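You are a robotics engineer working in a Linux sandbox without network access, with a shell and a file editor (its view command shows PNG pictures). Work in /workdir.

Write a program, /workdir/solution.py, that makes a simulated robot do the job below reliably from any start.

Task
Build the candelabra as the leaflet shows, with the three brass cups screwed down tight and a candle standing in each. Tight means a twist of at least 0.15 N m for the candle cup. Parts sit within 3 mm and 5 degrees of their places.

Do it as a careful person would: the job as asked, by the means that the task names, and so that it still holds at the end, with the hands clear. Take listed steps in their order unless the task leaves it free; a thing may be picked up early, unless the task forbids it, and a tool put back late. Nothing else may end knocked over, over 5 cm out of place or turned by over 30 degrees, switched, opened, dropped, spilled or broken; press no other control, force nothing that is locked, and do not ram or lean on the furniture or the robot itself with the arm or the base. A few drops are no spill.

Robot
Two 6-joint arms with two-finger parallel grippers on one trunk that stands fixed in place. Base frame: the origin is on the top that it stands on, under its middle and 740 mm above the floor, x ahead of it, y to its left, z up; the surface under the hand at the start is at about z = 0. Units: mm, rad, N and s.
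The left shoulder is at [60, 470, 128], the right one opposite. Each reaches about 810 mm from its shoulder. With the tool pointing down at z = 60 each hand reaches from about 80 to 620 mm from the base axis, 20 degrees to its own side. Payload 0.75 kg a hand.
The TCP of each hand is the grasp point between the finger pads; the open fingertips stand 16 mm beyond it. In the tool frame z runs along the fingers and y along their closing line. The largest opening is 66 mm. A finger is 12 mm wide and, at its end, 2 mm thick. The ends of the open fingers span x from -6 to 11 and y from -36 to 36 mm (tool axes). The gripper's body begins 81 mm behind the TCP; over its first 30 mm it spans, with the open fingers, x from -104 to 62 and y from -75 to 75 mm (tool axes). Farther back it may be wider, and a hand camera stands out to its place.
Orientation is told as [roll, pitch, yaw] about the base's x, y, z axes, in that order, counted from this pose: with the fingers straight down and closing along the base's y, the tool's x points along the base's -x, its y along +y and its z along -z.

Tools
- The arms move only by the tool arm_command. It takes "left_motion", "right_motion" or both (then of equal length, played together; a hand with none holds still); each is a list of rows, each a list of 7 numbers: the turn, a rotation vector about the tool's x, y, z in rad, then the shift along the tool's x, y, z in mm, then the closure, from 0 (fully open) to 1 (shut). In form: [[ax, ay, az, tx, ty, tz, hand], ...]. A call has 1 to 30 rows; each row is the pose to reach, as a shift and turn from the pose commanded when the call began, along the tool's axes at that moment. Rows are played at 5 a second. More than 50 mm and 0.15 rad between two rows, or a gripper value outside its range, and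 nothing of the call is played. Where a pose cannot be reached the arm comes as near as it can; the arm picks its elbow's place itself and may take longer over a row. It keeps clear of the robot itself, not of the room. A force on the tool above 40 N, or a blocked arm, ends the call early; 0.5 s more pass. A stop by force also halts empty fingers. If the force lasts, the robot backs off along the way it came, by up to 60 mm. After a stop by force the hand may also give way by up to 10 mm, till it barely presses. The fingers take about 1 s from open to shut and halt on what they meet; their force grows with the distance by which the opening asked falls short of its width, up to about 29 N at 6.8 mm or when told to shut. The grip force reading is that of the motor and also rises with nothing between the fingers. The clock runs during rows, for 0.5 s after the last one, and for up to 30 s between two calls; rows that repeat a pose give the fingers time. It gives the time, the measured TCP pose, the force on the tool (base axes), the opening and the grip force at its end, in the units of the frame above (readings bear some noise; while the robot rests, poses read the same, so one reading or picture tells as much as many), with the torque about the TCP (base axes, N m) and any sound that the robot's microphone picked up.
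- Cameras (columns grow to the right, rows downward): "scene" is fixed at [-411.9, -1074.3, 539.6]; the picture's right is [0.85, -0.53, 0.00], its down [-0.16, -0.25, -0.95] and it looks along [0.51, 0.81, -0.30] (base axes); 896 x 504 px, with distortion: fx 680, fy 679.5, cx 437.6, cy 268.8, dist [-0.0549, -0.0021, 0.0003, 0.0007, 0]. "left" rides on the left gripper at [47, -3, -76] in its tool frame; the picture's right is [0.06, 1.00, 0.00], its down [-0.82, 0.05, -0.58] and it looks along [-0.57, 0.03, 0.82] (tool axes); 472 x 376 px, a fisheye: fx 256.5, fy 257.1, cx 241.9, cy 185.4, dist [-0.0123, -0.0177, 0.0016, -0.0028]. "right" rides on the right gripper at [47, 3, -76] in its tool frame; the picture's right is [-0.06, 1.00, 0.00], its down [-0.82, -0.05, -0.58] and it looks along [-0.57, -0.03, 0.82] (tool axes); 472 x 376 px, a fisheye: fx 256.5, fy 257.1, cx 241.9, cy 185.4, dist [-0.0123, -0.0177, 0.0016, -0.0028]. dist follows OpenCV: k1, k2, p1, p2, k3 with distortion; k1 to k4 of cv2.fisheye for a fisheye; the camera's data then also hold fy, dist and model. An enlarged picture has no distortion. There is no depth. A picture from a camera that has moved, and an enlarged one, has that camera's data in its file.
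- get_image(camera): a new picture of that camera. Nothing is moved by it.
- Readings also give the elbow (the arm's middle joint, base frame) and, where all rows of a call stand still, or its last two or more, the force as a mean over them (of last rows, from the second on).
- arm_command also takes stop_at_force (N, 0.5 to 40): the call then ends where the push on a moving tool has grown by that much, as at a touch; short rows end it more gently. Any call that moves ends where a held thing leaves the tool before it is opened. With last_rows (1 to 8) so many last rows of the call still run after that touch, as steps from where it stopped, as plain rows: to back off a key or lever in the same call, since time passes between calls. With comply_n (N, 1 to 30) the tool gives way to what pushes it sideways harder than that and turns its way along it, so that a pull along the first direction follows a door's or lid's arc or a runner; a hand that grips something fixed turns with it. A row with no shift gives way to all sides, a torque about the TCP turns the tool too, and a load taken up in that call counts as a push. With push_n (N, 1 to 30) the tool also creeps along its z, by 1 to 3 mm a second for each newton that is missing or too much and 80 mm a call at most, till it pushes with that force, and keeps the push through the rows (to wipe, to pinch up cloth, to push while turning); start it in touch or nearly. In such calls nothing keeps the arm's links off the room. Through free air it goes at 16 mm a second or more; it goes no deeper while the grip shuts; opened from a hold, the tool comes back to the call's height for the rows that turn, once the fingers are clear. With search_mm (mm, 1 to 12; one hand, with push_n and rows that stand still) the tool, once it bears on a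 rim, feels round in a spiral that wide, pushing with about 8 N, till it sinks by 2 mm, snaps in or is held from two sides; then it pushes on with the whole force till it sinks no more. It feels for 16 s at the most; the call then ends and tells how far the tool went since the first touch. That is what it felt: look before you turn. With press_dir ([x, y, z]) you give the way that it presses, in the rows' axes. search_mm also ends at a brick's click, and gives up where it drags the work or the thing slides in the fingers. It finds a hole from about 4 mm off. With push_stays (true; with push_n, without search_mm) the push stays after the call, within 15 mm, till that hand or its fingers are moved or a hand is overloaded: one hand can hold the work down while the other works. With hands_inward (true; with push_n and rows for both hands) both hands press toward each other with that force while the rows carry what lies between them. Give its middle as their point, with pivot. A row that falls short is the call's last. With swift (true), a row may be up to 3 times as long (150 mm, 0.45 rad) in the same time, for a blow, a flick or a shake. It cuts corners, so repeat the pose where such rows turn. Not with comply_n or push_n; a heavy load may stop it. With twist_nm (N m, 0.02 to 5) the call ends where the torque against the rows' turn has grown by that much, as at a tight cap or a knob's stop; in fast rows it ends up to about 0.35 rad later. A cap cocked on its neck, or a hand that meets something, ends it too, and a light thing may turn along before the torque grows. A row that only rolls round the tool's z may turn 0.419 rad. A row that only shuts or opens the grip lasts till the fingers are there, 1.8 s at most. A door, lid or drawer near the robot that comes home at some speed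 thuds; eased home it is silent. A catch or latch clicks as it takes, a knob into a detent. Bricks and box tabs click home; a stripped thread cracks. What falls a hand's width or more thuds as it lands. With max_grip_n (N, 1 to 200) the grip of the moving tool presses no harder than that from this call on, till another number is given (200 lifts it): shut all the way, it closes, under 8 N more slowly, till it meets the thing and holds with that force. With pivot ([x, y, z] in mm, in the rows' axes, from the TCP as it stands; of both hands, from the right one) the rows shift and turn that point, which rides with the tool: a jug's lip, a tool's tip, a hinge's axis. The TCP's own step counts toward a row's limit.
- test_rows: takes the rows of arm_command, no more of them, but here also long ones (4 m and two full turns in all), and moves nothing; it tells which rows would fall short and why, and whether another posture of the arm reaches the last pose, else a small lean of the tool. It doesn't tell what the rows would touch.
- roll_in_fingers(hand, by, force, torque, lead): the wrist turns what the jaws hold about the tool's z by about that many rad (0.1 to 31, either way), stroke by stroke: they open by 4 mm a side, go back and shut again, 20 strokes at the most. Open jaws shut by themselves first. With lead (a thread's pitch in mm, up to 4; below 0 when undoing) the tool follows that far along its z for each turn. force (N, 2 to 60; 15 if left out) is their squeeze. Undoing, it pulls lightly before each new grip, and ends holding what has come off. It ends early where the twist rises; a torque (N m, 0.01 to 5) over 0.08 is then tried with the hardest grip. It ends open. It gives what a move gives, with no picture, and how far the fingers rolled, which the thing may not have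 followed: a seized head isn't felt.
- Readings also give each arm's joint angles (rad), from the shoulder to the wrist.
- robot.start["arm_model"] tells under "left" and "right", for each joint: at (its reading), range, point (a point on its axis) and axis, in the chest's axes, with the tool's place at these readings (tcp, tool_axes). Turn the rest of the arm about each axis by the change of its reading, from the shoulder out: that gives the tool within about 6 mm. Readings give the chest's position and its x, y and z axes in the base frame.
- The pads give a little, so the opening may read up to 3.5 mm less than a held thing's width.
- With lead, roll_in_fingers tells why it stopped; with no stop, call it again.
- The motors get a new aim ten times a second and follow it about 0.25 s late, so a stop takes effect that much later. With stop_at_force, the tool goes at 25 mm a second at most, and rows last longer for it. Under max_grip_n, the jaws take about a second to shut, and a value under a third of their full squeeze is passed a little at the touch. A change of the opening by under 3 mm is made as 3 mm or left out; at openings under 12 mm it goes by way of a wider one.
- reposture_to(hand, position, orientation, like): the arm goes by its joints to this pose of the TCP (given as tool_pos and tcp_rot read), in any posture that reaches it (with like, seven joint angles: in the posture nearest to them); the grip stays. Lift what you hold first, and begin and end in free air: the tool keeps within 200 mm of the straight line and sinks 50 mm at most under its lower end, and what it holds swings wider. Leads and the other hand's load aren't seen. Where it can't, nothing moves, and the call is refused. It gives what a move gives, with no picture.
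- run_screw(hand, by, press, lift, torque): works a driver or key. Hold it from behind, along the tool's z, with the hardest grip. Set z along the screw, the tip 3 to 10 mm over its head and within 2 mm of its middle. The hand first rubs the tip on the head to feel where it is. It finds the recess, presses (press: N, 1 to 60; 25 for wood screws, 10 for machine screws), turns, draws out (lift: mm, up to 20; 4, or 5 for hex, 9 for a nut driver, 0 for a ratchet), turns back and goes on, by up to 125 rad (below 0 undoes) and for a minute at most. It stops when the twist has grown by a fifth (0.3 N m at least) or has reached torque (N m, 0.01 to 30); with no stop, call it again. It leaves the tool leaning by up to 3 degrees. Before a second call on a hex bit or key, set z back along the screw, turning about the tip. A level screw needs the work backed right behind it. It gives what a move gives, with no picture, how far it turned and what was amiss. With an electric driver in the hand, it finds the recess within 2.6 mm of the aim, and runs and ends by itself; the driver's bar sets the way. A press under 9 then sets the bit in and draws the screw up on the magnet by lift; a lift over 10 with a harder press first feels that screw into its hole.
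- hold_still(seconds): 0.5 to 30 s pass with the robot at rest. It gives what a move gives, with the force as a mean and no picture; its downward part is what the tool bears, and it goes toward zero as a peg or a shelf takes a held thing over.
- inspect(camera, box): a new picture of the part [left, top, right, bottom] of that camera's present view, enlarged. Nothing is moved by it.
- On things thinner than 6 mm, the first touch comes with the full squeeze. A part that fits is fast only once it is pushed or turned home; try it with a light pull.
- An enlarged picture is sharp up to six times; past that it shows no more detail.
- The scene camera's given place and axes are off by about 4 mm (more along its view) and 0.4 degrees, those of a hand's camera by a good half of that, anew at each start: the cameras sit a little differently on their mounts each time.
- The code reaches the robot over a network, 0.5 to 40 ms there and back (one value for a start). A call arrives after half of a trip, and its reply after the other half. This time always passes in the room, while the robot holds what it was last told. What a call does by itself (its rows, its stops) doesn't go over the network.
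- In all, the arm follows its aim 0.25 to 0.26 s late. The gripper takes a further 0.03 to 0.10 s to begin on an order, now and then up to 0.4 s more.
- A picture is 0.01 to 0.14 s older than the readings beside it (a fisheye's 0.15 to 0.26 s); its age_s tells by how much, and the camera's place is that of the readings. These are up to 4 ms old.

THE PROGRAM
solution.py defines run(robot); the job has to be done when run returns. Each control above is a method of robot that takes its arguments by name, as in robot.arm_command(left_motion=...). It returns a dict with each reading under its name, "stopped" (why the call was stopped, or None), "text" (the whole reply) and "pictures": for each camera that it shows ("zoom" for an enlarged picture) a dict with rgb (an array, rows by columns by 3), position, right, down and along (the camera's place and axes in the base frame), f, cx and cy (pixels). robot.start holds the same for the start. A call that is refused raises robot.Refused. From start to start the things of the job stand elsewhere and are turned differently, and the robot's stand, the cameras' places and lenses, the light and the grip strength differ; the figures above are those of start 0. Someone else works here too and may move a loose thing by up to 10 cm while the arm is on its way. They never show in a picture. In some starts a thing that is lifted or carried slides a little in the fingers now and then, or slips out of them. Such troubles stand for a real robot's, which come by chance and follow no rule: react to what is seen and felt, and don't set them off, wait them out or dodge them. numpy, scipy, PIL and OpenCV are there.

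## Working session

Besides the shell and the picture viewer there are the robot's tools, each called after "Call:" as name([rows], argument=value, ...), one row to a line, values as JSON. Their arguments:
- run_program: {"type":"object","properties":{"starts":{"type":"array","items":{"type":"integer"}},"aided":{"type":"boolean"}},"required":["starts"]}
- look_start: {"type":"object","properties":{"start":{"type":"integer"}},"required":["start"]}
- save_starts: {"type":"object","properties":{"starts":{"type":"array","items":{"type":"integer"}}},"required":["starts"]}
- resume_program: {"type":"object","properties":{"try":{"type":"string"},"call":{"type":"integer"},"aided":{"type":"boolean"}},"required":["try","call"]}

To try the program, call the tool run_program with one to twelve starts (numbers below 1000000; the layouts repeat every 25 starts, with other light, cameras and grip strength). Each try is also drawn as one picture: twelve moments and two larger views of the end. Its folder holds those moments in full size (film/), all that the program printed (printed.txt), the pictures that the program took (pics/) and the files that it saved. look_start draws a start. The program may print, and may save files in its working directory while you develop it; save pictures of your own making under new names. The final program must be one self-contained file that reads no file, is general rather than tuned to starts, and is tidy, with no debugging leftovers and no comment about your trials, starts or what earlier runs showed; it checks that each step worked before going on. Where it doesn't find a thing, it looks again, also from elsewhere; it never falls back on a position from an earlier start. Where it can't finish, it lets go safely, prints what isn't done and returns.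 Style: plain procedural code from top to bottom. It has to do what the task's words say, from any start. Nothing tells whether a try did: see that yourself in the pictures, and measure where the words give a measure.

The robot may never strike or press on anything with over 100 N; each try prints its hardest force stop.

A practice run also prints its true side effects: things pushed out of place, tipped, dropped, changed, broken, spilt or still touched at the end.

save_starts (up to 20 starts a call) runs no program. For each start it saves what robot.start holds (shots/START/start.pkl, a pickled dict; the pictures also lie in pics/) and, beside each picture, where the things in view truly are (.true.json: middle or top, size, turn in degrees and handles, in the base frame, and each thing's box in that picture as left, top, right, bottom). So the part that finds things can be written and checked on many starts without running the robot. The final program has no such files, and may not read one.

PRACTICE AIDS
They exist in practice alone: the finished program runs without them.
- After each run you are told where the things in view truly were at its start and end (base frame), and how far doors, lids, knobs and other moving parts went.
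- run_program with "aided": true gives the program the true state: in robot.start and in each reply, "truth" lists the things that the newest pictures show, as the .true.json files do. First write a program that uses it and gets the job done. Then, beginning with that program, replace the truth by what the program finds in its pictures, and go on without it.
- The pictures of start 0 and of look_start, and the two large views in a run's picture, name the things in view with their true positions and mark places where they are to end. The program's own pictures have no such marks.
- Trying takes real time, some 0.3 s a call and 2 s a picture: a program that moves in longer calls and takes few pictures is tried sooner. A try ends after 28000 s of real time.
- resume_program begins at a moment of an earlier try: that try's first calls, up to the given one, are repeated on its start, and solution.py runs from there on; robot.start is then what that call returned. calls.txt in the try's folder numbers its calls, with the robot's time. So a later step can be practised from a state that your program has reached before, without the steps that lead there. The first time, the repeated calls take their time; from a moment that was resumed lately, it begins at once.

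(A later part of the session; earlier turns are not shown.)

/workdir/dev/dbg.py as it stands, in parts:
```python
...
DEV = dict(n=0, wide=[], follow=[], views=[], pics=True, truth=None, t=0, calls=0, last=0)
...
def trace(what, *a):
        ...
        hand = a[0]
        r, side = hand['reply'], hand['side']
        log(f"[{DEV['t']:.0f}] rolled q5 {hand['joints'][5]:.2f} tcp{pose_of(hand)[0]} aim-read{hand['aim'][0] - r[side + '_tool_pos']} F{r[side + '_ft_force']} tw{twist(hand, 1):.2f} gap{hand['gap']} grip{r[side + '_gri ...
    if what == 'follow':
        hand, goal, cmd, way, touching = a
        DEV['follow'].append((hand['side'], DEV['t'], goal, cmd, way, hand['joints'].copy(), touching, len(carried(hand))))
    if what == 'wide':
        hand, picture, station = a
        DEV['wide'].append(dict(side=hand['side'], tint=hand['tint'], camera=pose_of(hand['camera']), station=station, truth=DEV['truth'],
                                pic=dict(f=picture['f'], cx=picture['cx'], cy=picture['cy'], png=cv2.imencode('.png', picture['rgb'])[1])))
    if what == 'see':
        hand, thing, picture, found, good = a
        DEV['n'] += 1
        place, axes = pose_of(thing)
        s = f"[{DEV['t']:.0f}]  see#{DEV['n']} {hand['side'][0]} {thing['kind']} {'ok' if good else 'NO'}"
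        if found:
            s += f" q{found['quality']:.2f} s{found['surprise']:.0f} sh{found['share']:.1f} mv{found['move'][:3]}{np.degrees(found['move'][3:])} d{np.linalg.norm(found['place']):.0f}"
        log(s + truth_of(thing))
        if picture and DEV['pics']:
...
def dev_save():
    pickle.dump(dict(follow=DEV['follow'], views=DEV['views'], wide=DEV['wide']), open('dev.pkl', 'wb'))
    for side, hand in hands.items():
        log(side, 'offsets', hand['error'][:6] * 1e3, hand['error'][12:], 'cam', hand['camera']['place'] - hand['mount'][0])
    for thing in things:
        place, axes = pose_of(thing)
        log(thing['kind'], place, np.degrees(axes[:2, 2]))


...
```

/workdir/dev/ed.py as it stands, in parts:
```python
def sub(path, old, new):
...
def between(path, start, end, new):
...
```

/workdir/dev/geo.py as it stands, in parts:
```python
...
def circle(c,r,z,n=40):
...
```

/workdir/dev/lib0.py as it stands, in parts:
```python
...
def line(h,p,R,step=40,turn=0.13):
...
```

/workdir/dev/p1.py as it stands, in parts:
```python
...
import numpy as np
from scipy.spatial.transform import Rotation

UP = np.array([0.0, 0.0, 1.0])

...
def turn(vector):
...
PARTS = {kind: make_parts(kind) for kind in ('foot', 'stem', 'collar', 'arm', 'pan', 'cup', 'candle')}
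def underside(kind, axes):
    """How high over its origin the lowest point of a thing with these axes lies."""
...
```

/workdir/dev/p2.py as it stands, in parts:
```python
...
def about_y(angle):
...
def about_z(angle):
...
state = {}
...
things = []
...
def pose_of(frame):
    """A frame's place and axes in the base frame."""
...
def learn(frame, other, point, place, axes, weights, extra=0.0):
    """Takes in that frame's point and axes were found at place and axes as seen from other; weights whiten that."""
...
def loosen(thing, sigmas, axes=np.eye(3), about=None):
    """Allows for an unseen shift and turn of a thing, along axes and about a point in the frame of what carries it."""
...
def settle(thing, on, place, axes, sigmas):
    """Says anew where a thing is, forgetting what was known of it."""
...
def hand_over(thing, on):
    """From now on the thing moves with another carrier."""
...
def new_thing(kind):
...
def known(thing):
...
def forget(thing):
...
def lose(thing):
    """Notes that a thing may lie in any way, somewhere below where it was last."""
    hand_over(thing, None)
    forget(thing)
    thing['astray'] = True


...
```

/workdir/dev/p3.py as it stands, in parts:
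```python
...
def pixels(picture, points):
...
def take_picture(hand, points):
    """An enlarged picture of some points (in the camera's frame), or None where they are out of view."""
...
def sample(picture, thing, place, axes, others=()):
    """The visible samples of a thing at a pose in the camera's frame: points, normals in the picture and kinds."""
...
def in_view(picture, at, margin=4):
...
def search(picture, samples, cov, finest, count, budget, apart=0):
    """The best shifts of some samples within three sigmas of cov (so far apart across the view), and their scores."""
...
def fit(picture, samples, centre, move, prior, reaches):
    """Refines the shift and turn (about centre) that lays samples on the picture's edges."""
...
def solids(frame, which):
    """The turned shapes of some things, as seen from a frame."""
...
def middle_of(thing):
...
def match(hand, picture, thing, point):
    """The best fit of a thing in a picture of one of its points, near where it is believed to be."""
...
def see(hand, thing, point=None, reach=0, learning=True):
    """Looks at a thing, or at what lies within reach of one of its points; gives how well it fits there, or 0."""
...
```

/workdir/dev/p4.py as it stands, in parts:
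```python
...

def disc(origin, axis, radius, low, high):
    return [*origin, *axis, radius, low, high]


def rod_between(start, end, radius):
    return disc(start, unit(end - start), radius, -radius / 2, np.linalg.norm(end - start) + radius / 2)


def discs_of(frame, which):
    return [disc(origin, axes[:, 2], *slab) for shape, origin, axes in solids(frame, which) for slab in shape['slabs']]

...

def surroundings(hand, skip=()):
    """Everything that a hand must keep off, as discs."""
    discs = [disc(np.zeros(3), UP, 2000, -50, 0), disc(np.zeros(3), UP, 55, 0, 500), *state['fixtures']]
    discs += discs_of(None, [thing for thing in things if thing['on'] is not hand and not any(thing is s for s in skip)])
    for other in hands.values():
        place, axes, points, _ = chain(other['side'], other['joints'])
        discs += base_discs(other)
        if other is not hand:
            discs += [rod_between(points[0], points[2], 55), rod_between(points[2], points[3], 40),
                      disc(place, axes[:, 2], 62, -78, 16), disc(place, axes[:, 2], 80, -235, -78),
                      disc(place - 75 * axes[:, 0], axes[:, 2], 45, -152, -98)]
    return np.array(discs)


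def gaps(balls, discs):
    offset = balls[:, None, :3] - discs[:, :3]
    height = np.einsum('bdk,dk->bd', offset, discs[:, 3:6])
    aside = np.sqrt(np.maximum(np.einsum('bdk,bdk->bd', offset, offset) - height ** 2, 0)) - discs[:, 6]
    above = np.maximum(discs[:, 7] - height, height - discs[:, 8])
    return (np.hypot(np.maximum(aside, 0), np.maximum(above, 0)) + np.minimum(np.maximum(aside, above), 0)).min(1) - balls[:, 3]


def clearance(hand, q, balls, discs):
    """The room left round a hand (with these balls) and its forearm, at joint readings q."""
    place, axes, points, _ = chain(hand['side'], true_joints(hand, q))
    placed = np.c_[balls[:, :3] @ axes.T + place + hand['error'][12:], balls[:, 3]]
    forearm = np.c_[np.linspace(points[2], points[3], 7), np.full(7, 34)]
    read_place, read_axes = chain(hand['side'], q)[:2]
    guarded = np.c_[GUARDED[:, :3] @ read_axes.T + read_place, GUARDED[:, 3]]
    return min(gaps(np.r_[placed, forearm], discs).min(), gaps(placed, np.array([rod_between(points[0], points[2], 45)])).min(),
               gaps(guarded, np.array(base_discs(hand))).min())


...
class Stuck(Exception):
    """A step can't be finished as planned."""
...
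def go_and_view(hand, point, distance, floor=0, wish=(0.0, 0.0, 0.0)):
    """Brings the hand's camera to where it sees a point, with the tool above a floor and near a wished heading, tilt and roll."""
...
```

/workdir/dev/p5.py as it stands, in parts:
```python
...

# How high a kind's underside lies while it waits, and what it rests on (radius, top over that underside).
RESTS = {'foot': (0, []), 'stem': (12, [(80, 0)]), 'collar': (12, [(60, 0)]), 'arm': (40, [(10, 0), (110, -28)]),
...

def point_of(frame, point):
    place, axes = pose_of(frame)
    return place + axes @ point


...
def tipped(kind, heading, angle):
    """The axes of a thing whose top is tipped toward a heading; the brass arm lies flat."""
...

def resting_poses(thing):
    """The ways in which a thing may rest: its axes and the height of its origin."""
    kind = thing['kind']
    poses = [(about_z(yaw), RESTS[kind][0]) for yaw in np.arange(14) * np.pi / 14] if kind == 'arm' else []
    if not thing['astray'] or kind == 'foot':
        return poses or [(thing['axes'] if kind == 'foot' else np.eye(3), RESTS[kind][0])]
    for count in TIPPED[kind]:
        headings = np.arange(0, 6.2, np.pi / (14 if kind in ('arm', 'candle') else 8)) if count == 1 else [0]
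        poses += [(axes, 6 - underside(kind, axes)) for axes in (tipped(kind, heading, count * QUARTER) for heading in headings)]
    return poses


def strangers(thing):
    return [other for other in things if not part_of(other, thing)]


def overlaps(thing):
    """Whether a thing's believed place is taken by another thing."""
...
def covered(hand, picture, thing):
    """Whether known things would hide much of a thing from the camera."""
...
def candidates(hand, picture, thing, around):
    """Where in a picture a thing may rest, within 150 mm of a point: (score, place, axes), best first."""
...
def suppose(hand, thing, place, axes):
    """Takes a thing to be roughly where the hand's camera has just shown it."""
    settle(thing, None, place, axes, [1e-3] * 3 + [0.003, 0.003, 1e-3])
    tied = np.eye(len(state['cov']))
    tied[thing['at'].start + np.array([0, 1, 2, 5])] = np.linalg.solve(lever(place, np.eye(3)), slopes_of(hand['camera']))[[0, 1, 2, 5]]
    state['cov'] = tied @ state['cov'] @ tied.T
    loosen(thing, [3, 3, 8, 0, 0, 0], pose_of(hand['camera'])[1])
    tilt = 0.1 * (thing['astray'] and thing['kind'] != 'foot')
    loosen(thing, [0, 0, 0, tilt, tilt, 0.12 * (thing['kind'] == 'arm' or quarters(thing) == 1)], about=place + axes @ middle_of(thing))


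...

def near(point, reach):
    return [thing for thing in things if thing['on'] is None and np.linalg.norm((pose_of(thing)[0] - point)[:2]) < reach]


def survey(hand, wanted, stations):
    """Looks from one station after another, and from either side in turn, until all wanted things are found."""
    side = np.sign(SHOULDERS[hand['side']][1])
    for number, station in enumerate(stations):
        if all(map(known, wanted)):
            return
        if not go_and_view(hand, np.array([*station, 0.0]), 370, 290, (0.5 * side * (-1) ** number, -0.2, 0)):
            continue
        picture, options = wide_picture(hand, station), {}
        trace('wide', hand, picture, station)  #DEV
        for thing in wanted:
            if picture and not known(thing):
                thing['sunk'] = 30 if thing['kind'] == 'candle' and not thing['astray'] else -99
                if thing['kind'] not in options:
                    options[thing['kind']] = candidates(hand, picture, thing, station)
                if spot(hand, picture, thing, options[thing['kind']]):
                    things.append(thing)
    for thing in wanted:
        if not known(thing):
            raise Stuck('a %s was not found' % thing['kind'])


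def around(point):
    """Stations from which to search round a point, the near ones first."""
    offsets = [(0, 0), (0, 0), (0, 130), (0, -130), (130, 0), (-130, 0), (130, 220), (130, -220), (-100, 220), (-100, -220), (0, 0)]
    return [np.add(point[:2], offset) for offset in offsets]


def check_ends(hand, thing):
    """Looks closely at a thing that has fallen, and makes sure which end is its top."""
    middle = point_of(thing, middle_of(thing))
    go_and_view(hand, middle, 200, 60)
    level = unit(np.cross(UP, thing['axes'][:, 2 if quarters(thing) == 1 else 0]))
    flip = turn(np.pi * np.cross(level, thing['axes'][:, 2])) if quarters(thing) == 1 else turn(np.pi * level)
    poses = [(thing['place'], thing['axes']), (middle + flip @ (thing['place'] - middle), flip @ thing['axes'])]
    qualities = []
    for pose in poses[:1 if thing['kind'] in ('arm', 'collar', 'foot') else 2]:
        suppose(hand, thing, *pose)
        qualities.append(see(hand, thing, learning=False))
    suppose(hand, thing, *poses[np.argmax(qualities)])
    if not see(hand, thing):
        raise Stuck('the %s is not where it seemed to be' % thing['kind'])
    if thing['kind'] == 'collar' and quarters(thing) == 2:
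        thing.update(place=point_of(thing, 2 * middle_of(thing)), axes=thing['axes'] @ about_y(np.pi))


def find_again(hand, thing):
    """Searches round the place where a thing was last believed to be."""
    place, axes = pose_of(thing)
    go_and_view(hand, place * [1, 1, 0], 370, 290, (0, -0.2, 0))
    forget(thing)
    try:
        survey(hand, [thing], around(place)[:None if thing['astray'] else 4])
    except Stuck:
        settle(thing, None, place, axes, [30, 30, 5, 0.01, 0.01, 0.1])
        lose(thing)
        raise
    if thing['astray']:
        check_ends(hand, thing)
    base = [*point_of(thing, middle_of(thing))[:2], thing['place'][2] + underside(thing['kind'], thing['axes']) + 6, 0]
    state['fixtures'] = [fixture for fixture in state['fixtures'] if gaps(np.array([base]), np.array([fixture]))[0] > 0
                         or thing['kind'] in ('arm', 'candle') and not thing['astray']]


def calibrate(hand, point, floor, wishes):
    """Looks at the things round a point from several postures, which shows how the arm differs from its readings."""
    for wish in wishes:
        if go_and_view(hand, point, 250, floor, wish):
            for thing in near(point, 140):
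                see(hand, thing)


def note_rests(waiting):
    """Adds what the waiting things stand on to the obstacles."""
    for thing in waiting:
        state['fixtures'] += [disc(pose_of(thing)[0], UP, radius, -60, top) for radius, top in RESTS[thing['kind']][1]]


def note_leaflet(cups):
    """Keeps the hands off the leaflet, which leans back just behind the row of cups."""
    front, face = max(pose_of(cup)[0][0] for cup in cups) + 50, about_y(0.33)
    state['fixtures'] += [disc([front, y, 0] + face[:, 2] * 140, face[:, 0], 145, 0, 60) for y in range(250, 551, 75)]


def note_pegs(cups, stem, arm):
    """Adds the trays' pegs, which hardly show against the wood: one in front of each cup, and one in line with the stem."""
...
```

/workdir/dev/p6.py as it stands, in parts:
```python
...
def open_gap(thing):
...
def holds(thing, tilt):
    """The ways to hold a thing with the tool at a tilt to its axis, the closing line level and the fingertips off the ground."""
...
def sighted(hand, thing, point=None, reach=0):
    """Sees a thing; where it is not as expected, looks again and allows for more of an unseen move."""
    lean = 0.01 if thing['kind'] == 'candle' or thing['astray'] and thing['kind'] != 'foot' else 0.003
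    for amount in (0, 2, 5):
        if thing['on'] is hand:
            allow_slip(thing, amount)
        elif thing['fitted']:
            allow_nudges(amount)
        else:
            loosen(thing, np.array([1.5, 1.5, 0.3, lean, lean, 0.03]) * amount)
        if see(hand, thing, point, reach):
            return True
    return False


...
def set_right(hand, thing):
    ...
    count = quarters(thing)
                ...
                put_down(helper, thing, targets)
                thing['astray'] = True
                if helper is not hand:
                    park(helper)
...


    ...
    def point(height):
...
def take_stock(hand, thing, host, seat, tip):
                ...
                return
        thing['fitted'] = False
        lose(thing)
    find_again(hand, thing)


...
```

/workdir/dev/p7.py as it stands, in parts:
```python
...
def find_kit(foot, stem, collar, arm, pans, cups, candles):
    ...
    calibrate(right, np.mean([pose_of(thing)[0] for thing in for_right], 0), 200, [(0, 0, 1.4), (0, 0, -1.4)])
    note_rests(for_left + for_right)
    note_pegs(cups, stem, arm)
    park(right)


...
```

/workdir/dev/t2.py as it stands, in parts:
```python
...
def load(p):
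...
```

```bash
cd /workdir; cat > dev/ortho.py <<'E'
import pickle, cv2, numpy as np, sys
ims=[]
for spec in sys.argv[1:]:
    run,k,z,cx,cy=spec.split(':'); z,cx,cy=float(z),float(cx),float(cy)
    w=pickle.load(open(f'/workdir/runs/{run}/dev.pkl','rb'))['wide'][int(k)]
    im=cv2.imdecode(w['pic']['png'],1)[...,::-1]; o,R=w['camera']; S=2.2
    xs=cx+130-np.arange(int(300*S))/S; ys=cy+190-np.arange(int(380*S))/S
    P=np.stack([*np.meshgrid(xs,ys,indexing='ij'),np.full((len(xs),len(ys)),z)],-1)
    q=(P-o)@R; m=(q[...,:2]/q[...,2:]*w['pic']['f']+[w['pic']['cx']-.25,w['pic']['cy']-.25]).astype(np.float32)
    out=cv2.remap(im,m,None,cv2.INTER_CUBIC).copy()
    for d in range(-200,200,20):
        r=int((130-d)*S); c=int((190-d)*S)
        cv2.line(out,(0,r),(12,r),(0,255,0)); cv2.putText(out,str(d),(14,r+4),0,.4,(0,255,0))
        cv2.line(out,(c,0),(c,12),(0,255,0)); cv2.putText(out,str(d),(c-12,24),0,.4,(0,255,0))
        for e in range(-200,200,20): cv2.circle(out,(int((190-e)*S),r),1,(0,255,0),-1)
    ims.append(out)
ims+=[ims[0]*0]*(len(ims)%2)
cv2.imwrite('/workdir/dev/a.png',np.vstack([np.hstack(ims[i:i+2]) for i in range(0,len(ims),2)]))
E
grep -m3 'l cup ok' runs/029_start3/log.txt | cut -c60-200;grep -m2 'r arm ok' runs/029_start2/log.txt | cut -c60-200; python3 dev/ortho.py 029_start3:5:12:338:353 029_start2:4:12:325:-262 029_start2:2:12:325:-262 029_start2:2:30:420:-297
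```

```text
-0.1 -0.  -0. ] d461 err[5.7 4.7 0.3] true[332.0, 265.0, 30.0] tilt0/0 yaw180.0
-0.2 -0.1 -0. ] d461 err[5.7 4.7 0.3] true[332.0, 265.0, 30.0] tilt0/0 yaw180.0
-0.1  0.1  0. ] d457 err[ 4.3  5.7 -1. ] true[332.0, 350.0, 30.0] tilt0/0 yaw180.0
  -0.4  0.4] d421 err[ 2.4 -1.1  0.2] true[320.0, -310.0, 42.0] tilt0/0 yaw-90.0
  -0.4  0.4] d422 err[ 2.4 -1.1  0.2] true[320.0, -310.0, 42.0] tilt0/0 yaw-90.0
```

View /workdir/dev/a.png

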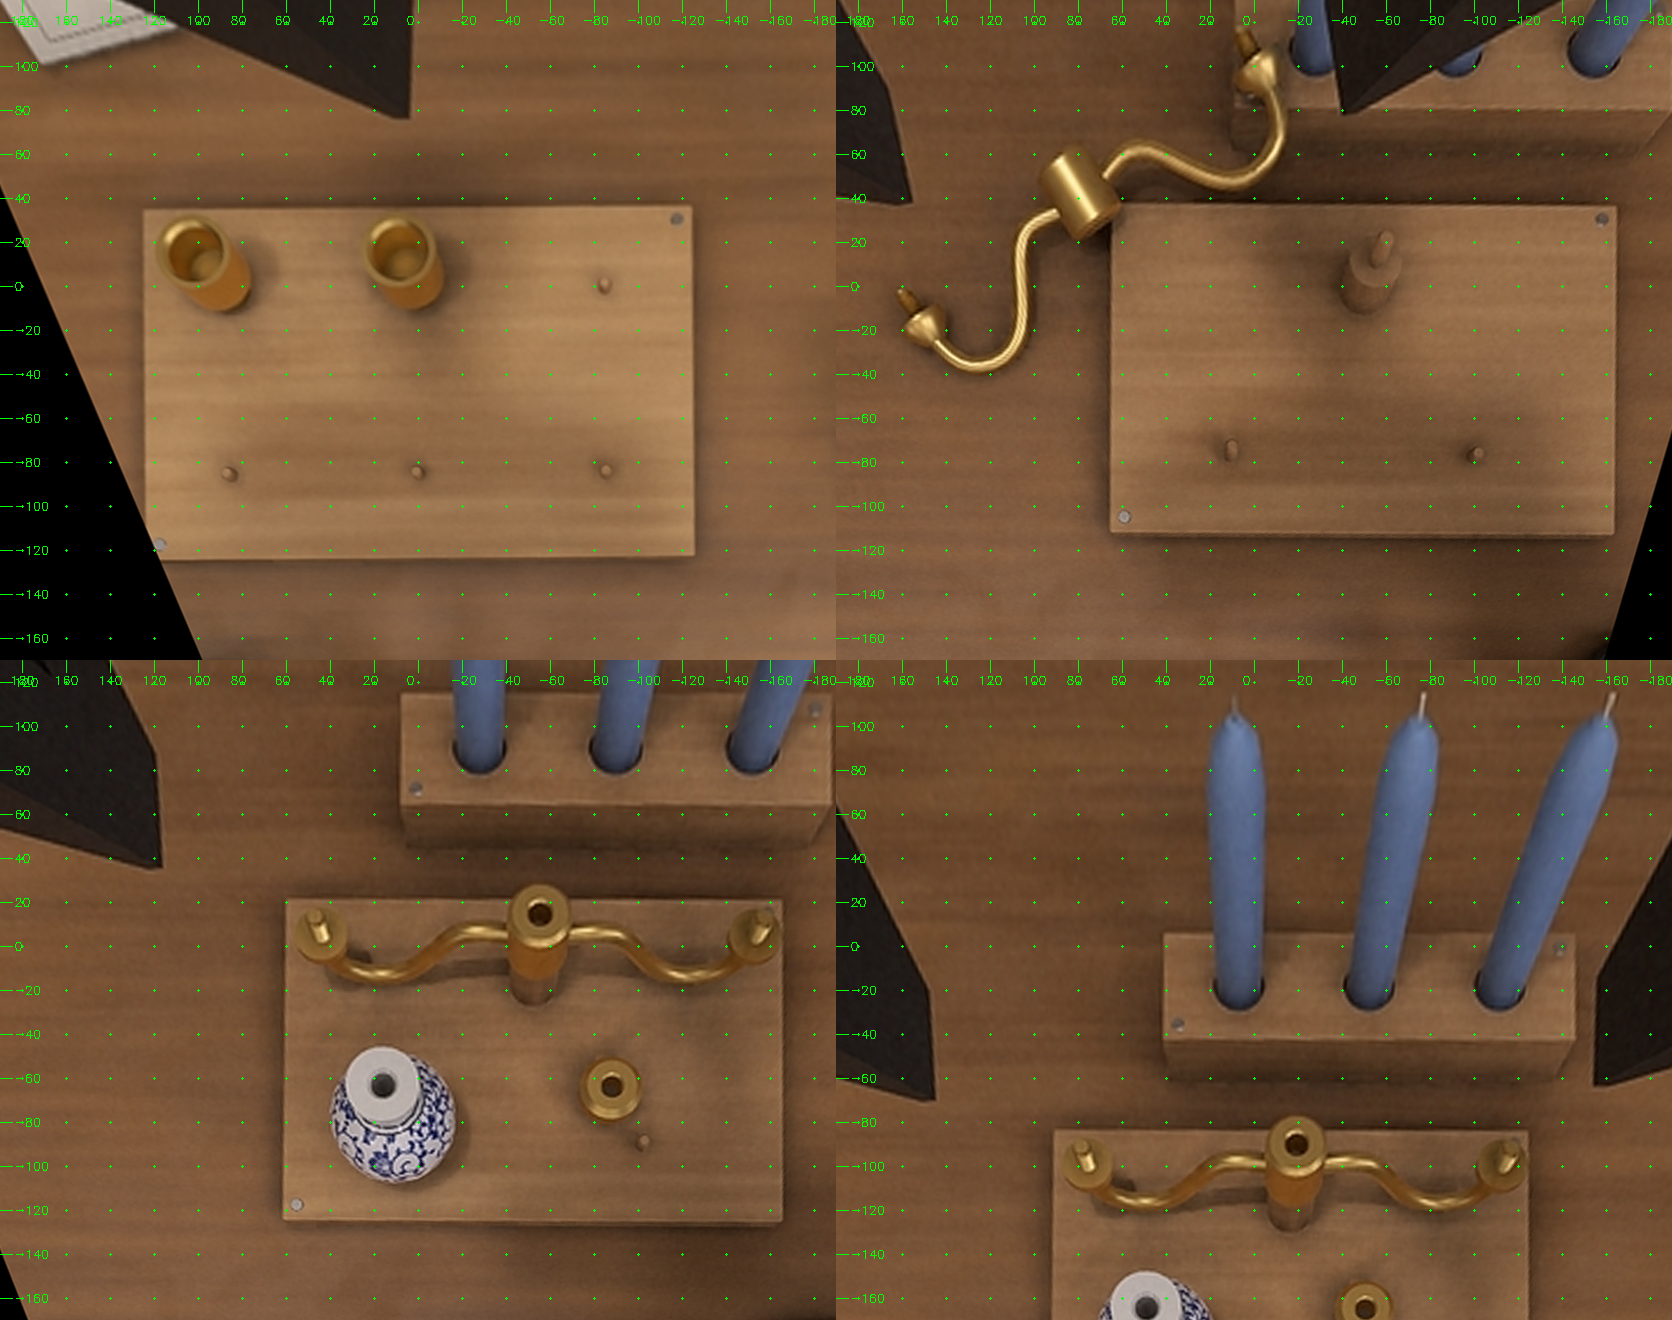

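```bash
cd /workdir; mkdir -p dev/v1; cp dev/p?.py dev/v1/; cat dev/ed.py; cat > /tmp/e1.py <<'E'
import sys; sys.path.insert(0,'/workdir/dev')
from ed import *
between('p4.py', "def disc(origin", "def rod_between", '''def disc(origin, axis, radius, low, high):
    return [*origin, *axis, radius, low, high, 0, 0, 0, 0, 0]


def block(origin, axes, length, width, low, high):
    """A box, in the same form as a disc."""
    return [*origin, *axes[:, 2], 0, low, high, *axes[:, 0], length / 2, width / 2]


''')
between('p4.py', "def gaps(", "def clearance(", '''def outside(a, b):
    """The distance from a corner, given the distances from its two sides; below 0 within it."""
    return np.sqrt(np.maximum(a, 0) ** 2 + np.maximum(b, 0) ** 2) + np.minimum(np.maximum(a, b), 0)


def gaps(balls, discs):
    """The room between each ball and the nearest disc."""
    centres, origins = balls[:, :3], discs[:, :3]
    height, along = (centres @ way.T - (origins * way).sum(1) for way in (discs[:, 3:6], discs[:, 9:12]))
    square = (centres ** 2).sum(1)[:, None] - 2 * centres @ origins.T + (origins ** 2).sum(1)
    across = np.sqrt(np.maximum(square - height ** 2 - along ** 2, 0))
    aside = outside(np.abs(along) - discs[:, 12], across - discs[:, 13]) - discs[:, 6]
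    return outside(aside, np.maximum(discs[:, 7] - height, height - discs[:, 8])).min(1) - balls[:, 3]


''')
sub('p4.py', '''def surroundings(hand, skip=()):
    """Everything that a hand must keep off, as discs."""
    discs = [disc(np.zeros(3), UP, 2000, -50, 0), disc(np.zeros(3), UP, 55, 0, 500), *state['fixtures']]
''', '''def fixtures():
    """The trunk, and what was noted relative to some marks."""
    return [disc(np.zeros(3), UP, 55, 0, 500)] + [[*pose_of(mark)[0] + row[:3], *row[3:]] for mark, row in state['fixtures']]


def surroundings(hand, skip=()):
    """Everything that a hand must keep off, as discs; the table comes first."""
    discs = [disc(np.zeros(3), UP, 2000, -50, 0), *fixtures()]
''')
E
python3 /tmp/e1.py; grep -n "fixtures" dev/p?.py
```

```text
def sub(path, old, new):
    path = '/workdir/dev/' + path
    s = open(path).read()
    assert s.count(old) == 1, (path, old, s.count(old))
    open(path, 'w').write(s.replace(old, new))
def between(path, start, end, new):
    path = '/workdir/dev/' + path
    s = open(path).read()
    assert s.count(start) == 1, (path, start, s.count(start))
    i = s.index(start); j = len(s) if end is None else s.index(end, i)
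    open(path, 'w').write(s[:i] + new + s[j:])
dev/p2.py:217:    state.update(robot=robot, cov=np.zeros((0, 0)), entries=[], fixtures=[])
dev/p4.py:62:def fixtures():
dev/p4.py:64:    return [disc(np.zeros(3), UP, 55, 0, 500)] + [[*pose_of(mark)[0] + row[:3], *row[3:]] for mark, row in state['fixtures']]
dev/p4.py:69:    discs = [disc(np.zeros(3), UP, 2000, -50, 0), *fixtures()]
dev/p5.py:184:    state['fixtures'] = [fixture for fixture in state['fixtures'] if gaps(np.array([base]), np.array([fixture]))[0] > 0
dev/p5.py:199:        state['fixtures'] += [disc(pose_of(thing)[0], UP, radius, -60, top) for radius, top in RESTS[thing['kind']][1]]
dev/p5.py:205:    state['fixtures'] += [disc([front, y, 0] + face[:, 2] * 140, face[:, 0], 145, 0, 60) for y in range(250, 551, 75)]
dev/p5.py:214:    state['fixtures'] += [disc(peg, UP, 7, 0, 11) for peg in pegs]
dev/p6.py:162:            state['fixtures'] += [disc(tcp + tool @ [0, sign * open_gap(thing) / 2, 16], UP, 3, -8, 3) for sign in (1, -1)]
```

```bash
cd /workdir; python3 - <<'E'
import json,glob,numpy as np
for s in range(25):
    L=None;cups=[];foot=None
    for f in sorted(glob.glob(f'shots/{s}/pics/*.true.json')):
        d=json.load(open(f))
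        for t in (d if isinstance(d,list) else d.get('things',d)):
            if t['name']=='leaflet' and 200<t['centre'][1]<560: L=t
            if t['name']=='candle cup': cups.append(t['centre'])
            if t['name']=='candelabra foot': foot=t['centre']
    if L is None: print(s,'none'); continue
    a=np.radians(L['yaw']); u=np.array([np.cos(a),np.sin(a)]); n=np.array([-u[1],u[0]]); c=np.array(L['centre'][:2])
    print(s,'cup x',cups and cups[0][0],'foot',foot[:2],'yaw',L['yaw'],'near front',(c+210*u-96*n).round(),'far front',(c-210*u-96*n).round(),'near top',(c+210*u).round())
E
```

```text
0 cup x 282.0 foot [242.0, 92.0] yaw -90.0 near front [345. 154.] far front [345. 574.] near top [441. 154.]
1 cup x 332.0 foot [298.0, 180.0] yaw -109.0 near front [412. 211.] far front [549. 608.] near top [503. 179.]
2 cup x 332.0 foot [281.0, 79.0] yaw -89.0 near front [570. 162.] far front [562. 582.] near top [666. 164.]
3 cup x 332.0 foot [268.0, 102.0] yaw -75.0 near front [550. 119.] far front [441. 525.] near top [642. 144.]
4 cup x 282.0 foot [238.0, 123.0] yaw -93.0 near front [337. 132.] far front [359. 552.] near top [433. 127.]
5 cup x 282.0 foot [242.0, 139.0] yaw -91.0 near front [410. 199.] far front [418. 619.] near top [506. 197.]
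6 cup x 332.0 foot [246.0, 92.0] yaw -93.0 near front [548. 100.] far front [570. 520.] near top [644.  95.]
7 cup x 332.0 foot [259.0, 96.0] yaw -80.0 near front [539. 118.] far front [466. 531.] near top [633. 134.]
8 cup x 332.0 foot [314.0, 151.0] yaw -100.0 near front [486. 196.] far front [559. 609.] near top [581. 179.]
9 cup x 332.0 foot [276.0, 135.0] yaw -86.0 near front [541.  28.] far front [512. 447.] near top [637.  35.]
10 cup x 332.0 foot [300.0, 95.0] yaw -90.0 near front [551. 172.] far front [551. 592.] near top [647. 172.]
11 cup x 282.0 foot [244.0, 145.0] yaw -107.0 near front [390. 201.] far front [513. 603.] near top [482. 173.]
12 cup x 332.0 foot [319.0, 92.0] yaw -71.0 near front [594. 115.] far front [457. 512.] near top [684. 146.]
13 cup x 332.0 foot [284.0, 79.0] yaw -84.0 near front [538.  77.] far front [495. 495.] near top [634.  87.]
14 cup x 332.0 foot [319.0, 138.0] yaw -88.0 near front [504. 155.] far front [490. 575.] near top [600. 158.]
15 cup x 332.0 foot [306.0, 102.0] yaw -74.0 near front [581.  -6.] far front [465. 397.] near top [673.  20.]
16 cup x 282.0 foot [192.0, 183.0] yaw -103.0 near front [334. 168.] far front [429. 577.] near top [428. 146.]
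17 cup x 282.0 foot [207.0, 119.0] yaw -106.0 near front [409. 199.] far front [525. 602.] near top [501. 172.]
18 cup x 332.0 foot [245.0, 116.0] yaw -75.0 near front [572.  66.] far front [463. 472.] near top [664.  91.]
19 cup x 282.0 foot [224.0, 141.0] yaw -105.0 near front [337. 167.] far front [446. 573.] near top [430. 142.]
20 cup x 282.0 foot [209.0, 135.0] yaw -108.0 near front [384. 206.] far front [514. 605.] near top [475. 176.]
21 cup x 332.0 foot [243.0, 82.0] yaw -86.0 near front [561.  24.] far front [532. 443.] near top [657.  31.]
22 cup x 332.0 foot [225.0, 110.0] yaw -76.0 near front [557.  69.] far front [455. 477.] near top [650.  92.]
23 cup x 332.0 foot [262.0, 125.0] yaw -80.0 near front [501. 162.] far front [428. 575.] near top [595. 178.]
24 cup x 332.0 foot [239.0, 133.0] yaw -99.0 near front [445. 194.] far front [511. 608.] near top [540. 179.]
```

```bash
cd /workdir; cat > /tmp/e2.py <<'E'
import sys; sys.path.insert(0,'/workdir/dev')
from ed import *
sub('p1.py', "from scipy.spatial.transform import Rotation\n", "from scipy.spatial.transform import Rotation\nfrom scipy.stats import theilslopes\n")
sub('p2.py', '''    """Notes that a thing may lie in any way, somewhere below where it was last."""
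    hand_over(thing, None)
    forget(thing)
    thing['astray'] = True
''', '''    """Notes that a thing is somewhere below where it was last, lying in any way unless it is the foot."""
    hand_over(thing, None)
    forget(thing)
    thing.update(astray=thing['kind'] != 'foot', fitted=False)
''')
between('p5.py', "# How high a kind's underside", "def point_of", '''# How high a kind's underside lies while it waits, and by how many quarter turns it may be tipped over after a fall.
RESTS = {'foot': 0, 'stem': 12, 'collar': 12, 'arm': 40, 'pan': 12, 'cup': 12, 'candle': 8}
TIPPED = {'stem': (0, 1, 2), 'collar': (0, 1), 'arm': (1,), 'pan': (0, 2), 'cup': (0, 1, 2), 'candle': (0, 1)}
QUARTER = np.pi / 2


''')
between('p5.py', "def resting_poses", "def strangers", '''def resting_poses(thing):
    """The usual ways in which a thing may rest: its axes and the height of its origin."""
    kind = thing['kind']
    poses = [(about_z(yaw), RESTS[kind]) for yaw in np.arange(14) * np.pi / 14] if kind == 'arm' else []
    if not thing['astray']:
        return poses or [(thing['axes'] if kind == 'foot' else np.eye(3), RESTS[kind])]
    for count in TIPPED[kind]:
        headings = np.arange(0, 6.2, np.pi / (14 if kind in ('arm', 'candle') else 6)) if count == 1 else [0]
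        poses += [(axes, 6 - underside(kind, axes)) for axes in (tipped(kind, heading, count * QUARTER) for heading in headings)]
    return poses


''')
between('p5.py', "    tilt = 0.1 * (thing['astray']", "def near(", '''    tilt = 0.08 * thing['astray']
    loosen(thing, [0, 0, 0, tilt, tilt, 0.12 if thing['kind'] == 'arm' else tilt], about=place + axes @ middle_of(thing))


def rests_well(thing):
    """Tells whether a thing that was just seen stands as high as it should, and takes that height in."""
    place, height, sigma = thing['place'], RESTS[thing['kind']], 0.3 if thing['kind'] == 'foot' else 4
    if abs(place[2] - height) > 6 + sigma + 3 * np.sqrt(state['cov'][thing['at'], thing['at']][2, 2]):
        return False
    learn(thing, None, np.zeros(3), np.array([*place[:2], height]), thing['axes'], np.eye(1, 6, 2) / sigma)
    return True


def spot(hand, picture, thing, options):
    """Checks likely poses of a standing thing in enlarged pictures, and keeps the first that holds."""
    checked = []
    while options and options[0][0] > 0.3 and len(checked) < 6:
        score, place, axes = options.pop(0)
        if any(np.linalg.norm(place - other) < 12 and np.trace(axes.T @ turned) > 2.8 for other, turned in checked):
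            continue
        suppose(hand, thing, place, axes)
        if not overlaps(thing) and not covered(hand, picture, thing):
            trace('note', f'try {thing["kind"]} {score:.2f} at {place.round()} {axes[:, 2]}')  #DEV
            checked.append((place, axes))
            if see(hand, thing) and not overlaps(thing) and not covered(hand, picture, thing) and rests_well(thing):
                return True
    return False


def blank_known(hand, picture):
    """Blanks out the things in a picture whose places are known."""
    clear = picture['clear'].astype(np.uint8)
    circle = np.array([about_z(angle)[:, 0] for angle in np.arange(0, 6.2, np.pi / 8)])
    for shape, origin, axes in solids(hand['camera'], things):
        for radius, *ends in shape['slabs']:
            rim = origin + np.vstack([circle * (radius + 2) + UP * height for height in ends]) @ axes.T
            if rim[:, 2].min() > 20:
                cv2.fillConvexPoly(clear, cv2.convexHull(np.int32(pixels(picture, rim))), 0)
    picture.update(clear=clear > 0, fields={})


def any_poses(hand, picture, thing, middle):
    """The likeliest poses, of all there are, of a thing that lies about at a middle point."""
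    kind, point, (origin, view) = thing['kind'], middle_of(thing), pose_of(hand['camera'])

    def scored(middle, axes, spread, finest):
        samples = sample(picture, thing, view.T @ (middle - axes @ point - origin), view.T @ axes)
        if len(samples[0]) < 25:
            return -1, middle, axes
        shifts, scores = search(picture, samples, view.T @ np.diag(spread) ** 2 @ view, finest, 1, 700)
        return scores[0], middle + view @ shifts[0], axes

    def resting(axes):
        return origin + (middle - origin) * (8 + (axes @ point)[2] - underside(kind, axes) - origin[2]) / (middle - origin)[2]

    def best_of(options, count):
        kept = []
        for option in sorted(options, key=lambda option: -option[0]):
            if all(option[2][:, 2] @ other[2][:, 2] < 0.96 or kind == 'arm' and abs(option[2][:, 0] @ other[2][:, 0]) < 0.98 for other in kept):
                kept.append(option)
        return kept[:count]

    if kind == 'arm':
        every = [tipped(kind, heading, angle) for angle in (0.2, 0.6, 1.0, 1.3, 1.6, 2.0) for heading in np.arange(0, 6.2, np.pi / 14)]
    else:
        every = [tipped(kind, heading, angle) for angle in np.linspace(0, np.pi, 11)
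                 for heading in np.linspace(0, 2 * np.pi, 1 + int(20 * np.sin(angle)), endpoint=False)]
    size = max(shape['radius'] + np.linalg.norm(offset) for shape, offset, _ in PARTS[kind])
    options = [scored(resting(axes), axes, [5 + size / 10, 5 + size / 10, 4], size / 20) for axes in every]
    ways = [np.zeros(3)] + [sign * way for way in np.eye(3)[:3 if kind == 'arm' else 2] for sign in (1, -1)]
    for step, count in ((0.16, 8), (0.11, 6), (0.06, 5)):
        options = [max((scored(middle, axes @ turn(step * way), [3, 3, 4], step * size / 5) for way in ways), key=lambda option: option[0])
                   for _, middle, axes in best_of(options, count)]
    options = best_of(options, 4)
    options += [(score, middle, axes @ about_y(np.pi)) for score, middle, axes in options[:2] if kind in ('stem', 'candle', 'pan')]
    return [(middle - axes @ point, axes) for _, middle, axes in options]


def examine(hand, thing, middle):
    """Looks closely, and from two sides, for a thing that may lie in any way about at a middle point."""
    if not go_and_view(hand, middle, 260, 160, (0.4, 0, 0)):
        return False
    centre = (middle - pose_of(hand['camera'])[0]) @ pose_of(hand['camera'])[1]
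    picture = take_picture(hand, centre + np.r_[np.eye(3), -np.eye(3)] * {'arm': 135, 'candle': 110, 'stem': 70}.get(thing['kind'], 50))
    if picture is None:
        return False
    trace('close', hand, picture, thing, middle)  #DEV
    blank_known(hand, picture)
    fits = [(0, None)]
    for place, axes in any_poses(hand, picture, thing, middle):
        pose = (place + axes @ UP * 14, axes @ about_y(np.pi)) if thing['kind'] == 'collar' and axes[2, 2] < 0 else (place, axes)
        suppose(hand, thing, *pose)
        found = match(hand, picture, thing, middle_of(thing))
        trace('see', hand, thing, picture, found, False)  #DEV
        if found and found['share'] > 0.5:
            origin, view = pose_of(hand['camera'])
            fits.append((found['quality'], (origin + view @ (found['place'] - found['axes'] @ found['point']), view @ found['axes'])))
    quality, pose = max(fits, key=lambda fit: fit[0])
    if quality < 0.4:
        return False
    suppose(hand, thing, *pose)
    if not see(hand, thing) or overlaps(thing) or not -15 < thing['place'][2] + underside(thing['kind'], thing['axes']) < 50:
        return False
    middle = point_of(thing, middle_of(thing))
    return any(go_and_view(hand, middle, 260, 160, wish) and see(hand, thing) for wish in ((-0.5, 0.3, 0), (0, 0.5, 0)))


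def spot_fallen(hand, thing, options):
    """Examines the likeliest places of a thing that has fallen."""
    middles, obstacles = [], np.array(fixtures())
    for score, place, axes in options:
        middle = place + axes @ middle_of(thing)
        if score > 0.35 and len(middles) < 2 and all(np.linalg.norm((middle - other)[:2]) > 40 for other in middles) \\
                and gaps(np.array([[*middle[:2], 45, 0]]), obstacles)[0] > -12:
            trace('note', f'examine {thing["kind"]} {score:.2f} at {middle.round()} {axes[:, 2]}')  #DEV
            middles.append(middle)
            if examine(hand, thing, middle):
                return True
    return False


def wide_picture(hand, station):
    origin, view = pose_of(hand['camera'])
    ring = [np.array([*station, 30]) + about_z(angle)[:, 0] * 210 for angle in np.arange(0, 6.2, np.pi / 4)]
    return take_picture(hand, (np.array(ring) - origin) @ view)


''')
between('p5.py', "                if thing['kind'] not in options:", "def around(", '''                if thing['astray']:
                    blank_known(hand, picture)
                if thing['kind'] not in options:
                    options[thing['kind']] = candidates(hand, picture, thing, station)
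                likely = options[thing['kind']]
                if spot_fallen(hand, thing, likely) if thing['astray'] else spot(hand, picture, thing, likely):
                    things.append(thing)
    for thing in wanted:
        if not known(thing):
            raise Stuck('the %s was not found' % thing['kind'])


''')
between('p5.py', "def check_ends", "def calibrate", '''def find_again(hand, thing):
    """Searches round the place where a thing was last believed to be."""
    (place, axes), middle = pose_of(thing), point_of(thing, middle_of(thing))
    go_and_view(hand, middle * [1, 1, 0], 370, 290, (0, -0.2, 0))
    forget(thing)
    try:
        survey(hand, [thing], around(middle)[:None if thing['astray'] or thing['kind'] == 'foot' else 2])
    except Stuck:
        settle(thing, None, place, axes, [30, 30, 5, 0.01, 0.01, 0.1])
        lose(thing)
        raise


''')
between('p5.py', "def note_rests", None, '''def note_board(thing, along, size, ahead, pegs):
    """Adds the board on which a thing waits, and its pegs (forward, sideways, radius, height), to the obstacles."""
    mark, axes = new_thing(thing['kind']), about_z(np.arctan(-along[0] / along[1]))
    settle(mark, thing, np.zeros(3), np.eye(3), [1e-3] * 6)
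    hand_over(mark, None)
    table = -UP * RESTS[thing['kind']]
    rows = [block(table + axes[:, 0] * ahead, axes, size[0] + 3, size[1] + 3, -50, size[2])]
    rows += [disc(table + axes @ [x, y, 0], UP, radius + 2.5, 0, top) for x, y, radius, top in pegs]
    state['fixtures'] += [(mark, row) for row in rows]


def note_boards(arm, cups, candles):
    """Notes the two trays, whose pegs hardly show against the wood, and the candles' holder."""
    cups, candles = (sorted(group, key=lambda thing: thing['place'][1]) for group in (cups, candles))
    note_board(cups[1], cups[2]['place'] - cups[0]['place'], (160, 250, 12), -43, [(x, y, 3.5, 23) for x in (0, -84) for y in (-85, 0, 85)])
    note_board(arm, arm['axes'][:, 0], (150, 230, 12), -38, [(0, 0, 9, 40), (0, 0, 3.5, 58), (-75, 60, 3.5, 26), (-75, -50, 3.5, 23)])
    note_board(candles[1], candles[2]['place'] - candles[0]['place'], (46, 186, 30), 0, [])


def note_leaflet(hand, cups):
    """Keeps the hands off the leaflet, which leans back behind the cups; where its lower edge doesn't show, right behind them."""
    nearest = max(cup['place'][0] for cup in cups) + 45
    station, edge = (nearest + 90, 370), []
    picture = go_and_view(hand, np.array([*station, 0]), 370, 290, (0, -0.1, 0)) and wide_picture(hand, station)
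    trace('wide', hand, picture, station)  #DEV
    origin, view = pose_of(hand['camera'])
    for y in range(260, 481, 20) if picture else ():
        line = np.linspace([nearest, y, 0], [nearest + 260, y, 0], 131)
        seen, index = in_view(picture, pixels(picture, (line - origin) @ view))
        paper = np.convolve(seen & (picture['colours'][index[:, 1], index[:, 0], 1] > 0.5), np.ones(3), 'same') == 3
        first = np.argmax(paper | ~seen)
        if paper[first]:
            edge.append(line[first])
    x, y = np.transpose(edge)[:2] if len(edge) > 4 else (np.full(2, nearest + 10), np.arange(2))
    slope = np.clip(theilslopes(x, y)[0], -0.4, 0.4)
    front, face = np.array([min(x + slope * (410 - y)) - 10, 410, 0]), about_z(-np.arctan(slope)) @ about_y(0.33)
    trace('note', 'leaflet', len(edge), front, -90 - np.degrees(np.arctan(slope)), [t for t in DEV['truth'] or () if t['name'] == 'leaflet'])  #DEV
    state['fixtures'].append((None, block(front + 40 * face[:, 0], face, 80, 570 * np.hypot(1, slope), -30, 285)))
''')
sub('p7.py', "    note_leaflet(cups)\n", "    note_leaflet(left, cups)\n")
sub('p7.py', "    note_rests(for_left + for_right)\n    note_pegs(cups, stem, arm)\n", "    note_boards(arm, cups, candles)\n")
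sub('p6.py', "state['fixtures'] += [disc(tcp + tool @ [0, sign * open_gap(thing) / 2, 16], UP, 3, -8, 3) for sign in (1, -1)]",
 "state['fixtures'] += [(None, disc(tcp + tool @ [0, sign * open_gap(thing) / 2, 16], UP, 3, -8, 3)) for sign in (1, -1)]")
sub('p6.py', "lean = 0.01 if thing['kind'] == 'candle' or thing['astray'] and thing['kind'] != 'foot' else 0.003", "lean = 0.01 if thing['kind'] == 'candle' or thing['astray'] else 0.003")
sub('p6.py', "                thing['astray'] = True\n                if helper", "                lose(thing)\n                if helper")
sub('p6.py', "                    thing['astray'] = True\n", "                    lose(thing)\n")
sub('p6.py', "        thing['fitted'] = False\n        lose(thing)", "        lose(thing)")
sub('dbg.py', "    if what == 'see':", """    if what == 'close':
        hand, picture, thing, middle = a
        DEV.setdefault('close', []).append(dict(side=hand['side'], tint=hand['tint'], camera=pose_of(hand['camera']), middle=middle, kind=thing['kind'], truth=DEV['truth'], n=DEV['n'],
                                others=[(o['kind'], *pose_of(o)) for o in things],
                                pic=dict(f=picture['f'], cx=picture['cx'], cy=picture['cy'], png=cv2.imencode('.png', picture['rgb'])[1])))
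    if what == 'see':""")
sub('dbg.py', "wide=DEV['wide'])", "wide=DEV['wide'], close=DEV.get('close'))")
sub('dbg.py', "station=station, truth=DEV['truth'],", "station=station, truth=DEV['truth'], others=[(o['kind'], *pose_of(o)) for o in things],")
E
python3 /tmp/e2.py; bash dev/build.sh x1; grep -n "astray" dev/p?.py | cut -c1-170
```

```text
dev/p2.py:164:    return enlist(dict(kind=kind, on=None, place=np.zeros(3), axes=np.eye(3), sunk=-99, fitted=False, astray=False), [1.0] * 6)
dev/p2.py:179:    thing.update(astray=thing['kind'] != 'foot', fitted=False)
dev/p5.py:29:    if not thing['astray']:
dev/p5.py:79:    tilt = 0.08 * thing['astray']
dev/p5.py:222:                thing['sunk'] = 30 if thing['kind'] == 'candle' and not thing['astray'] else -99
dev/p5.py:223:                if thing['astray']:
dev/p5.py:228:                if spot_fallen(hand, thing, likely) if thing['astray'] else spot(hand, picture, thing, likely):
dev/p5.py:247:        survey(hand, [thing], around(middle)[:None if thing['astray'] or thing['kind'] == 'foot' else 2])
dev/p6.py:125:    lean = 0.01 if thing['kind'] == 'candle' or thing['astray'] else 0.003
```

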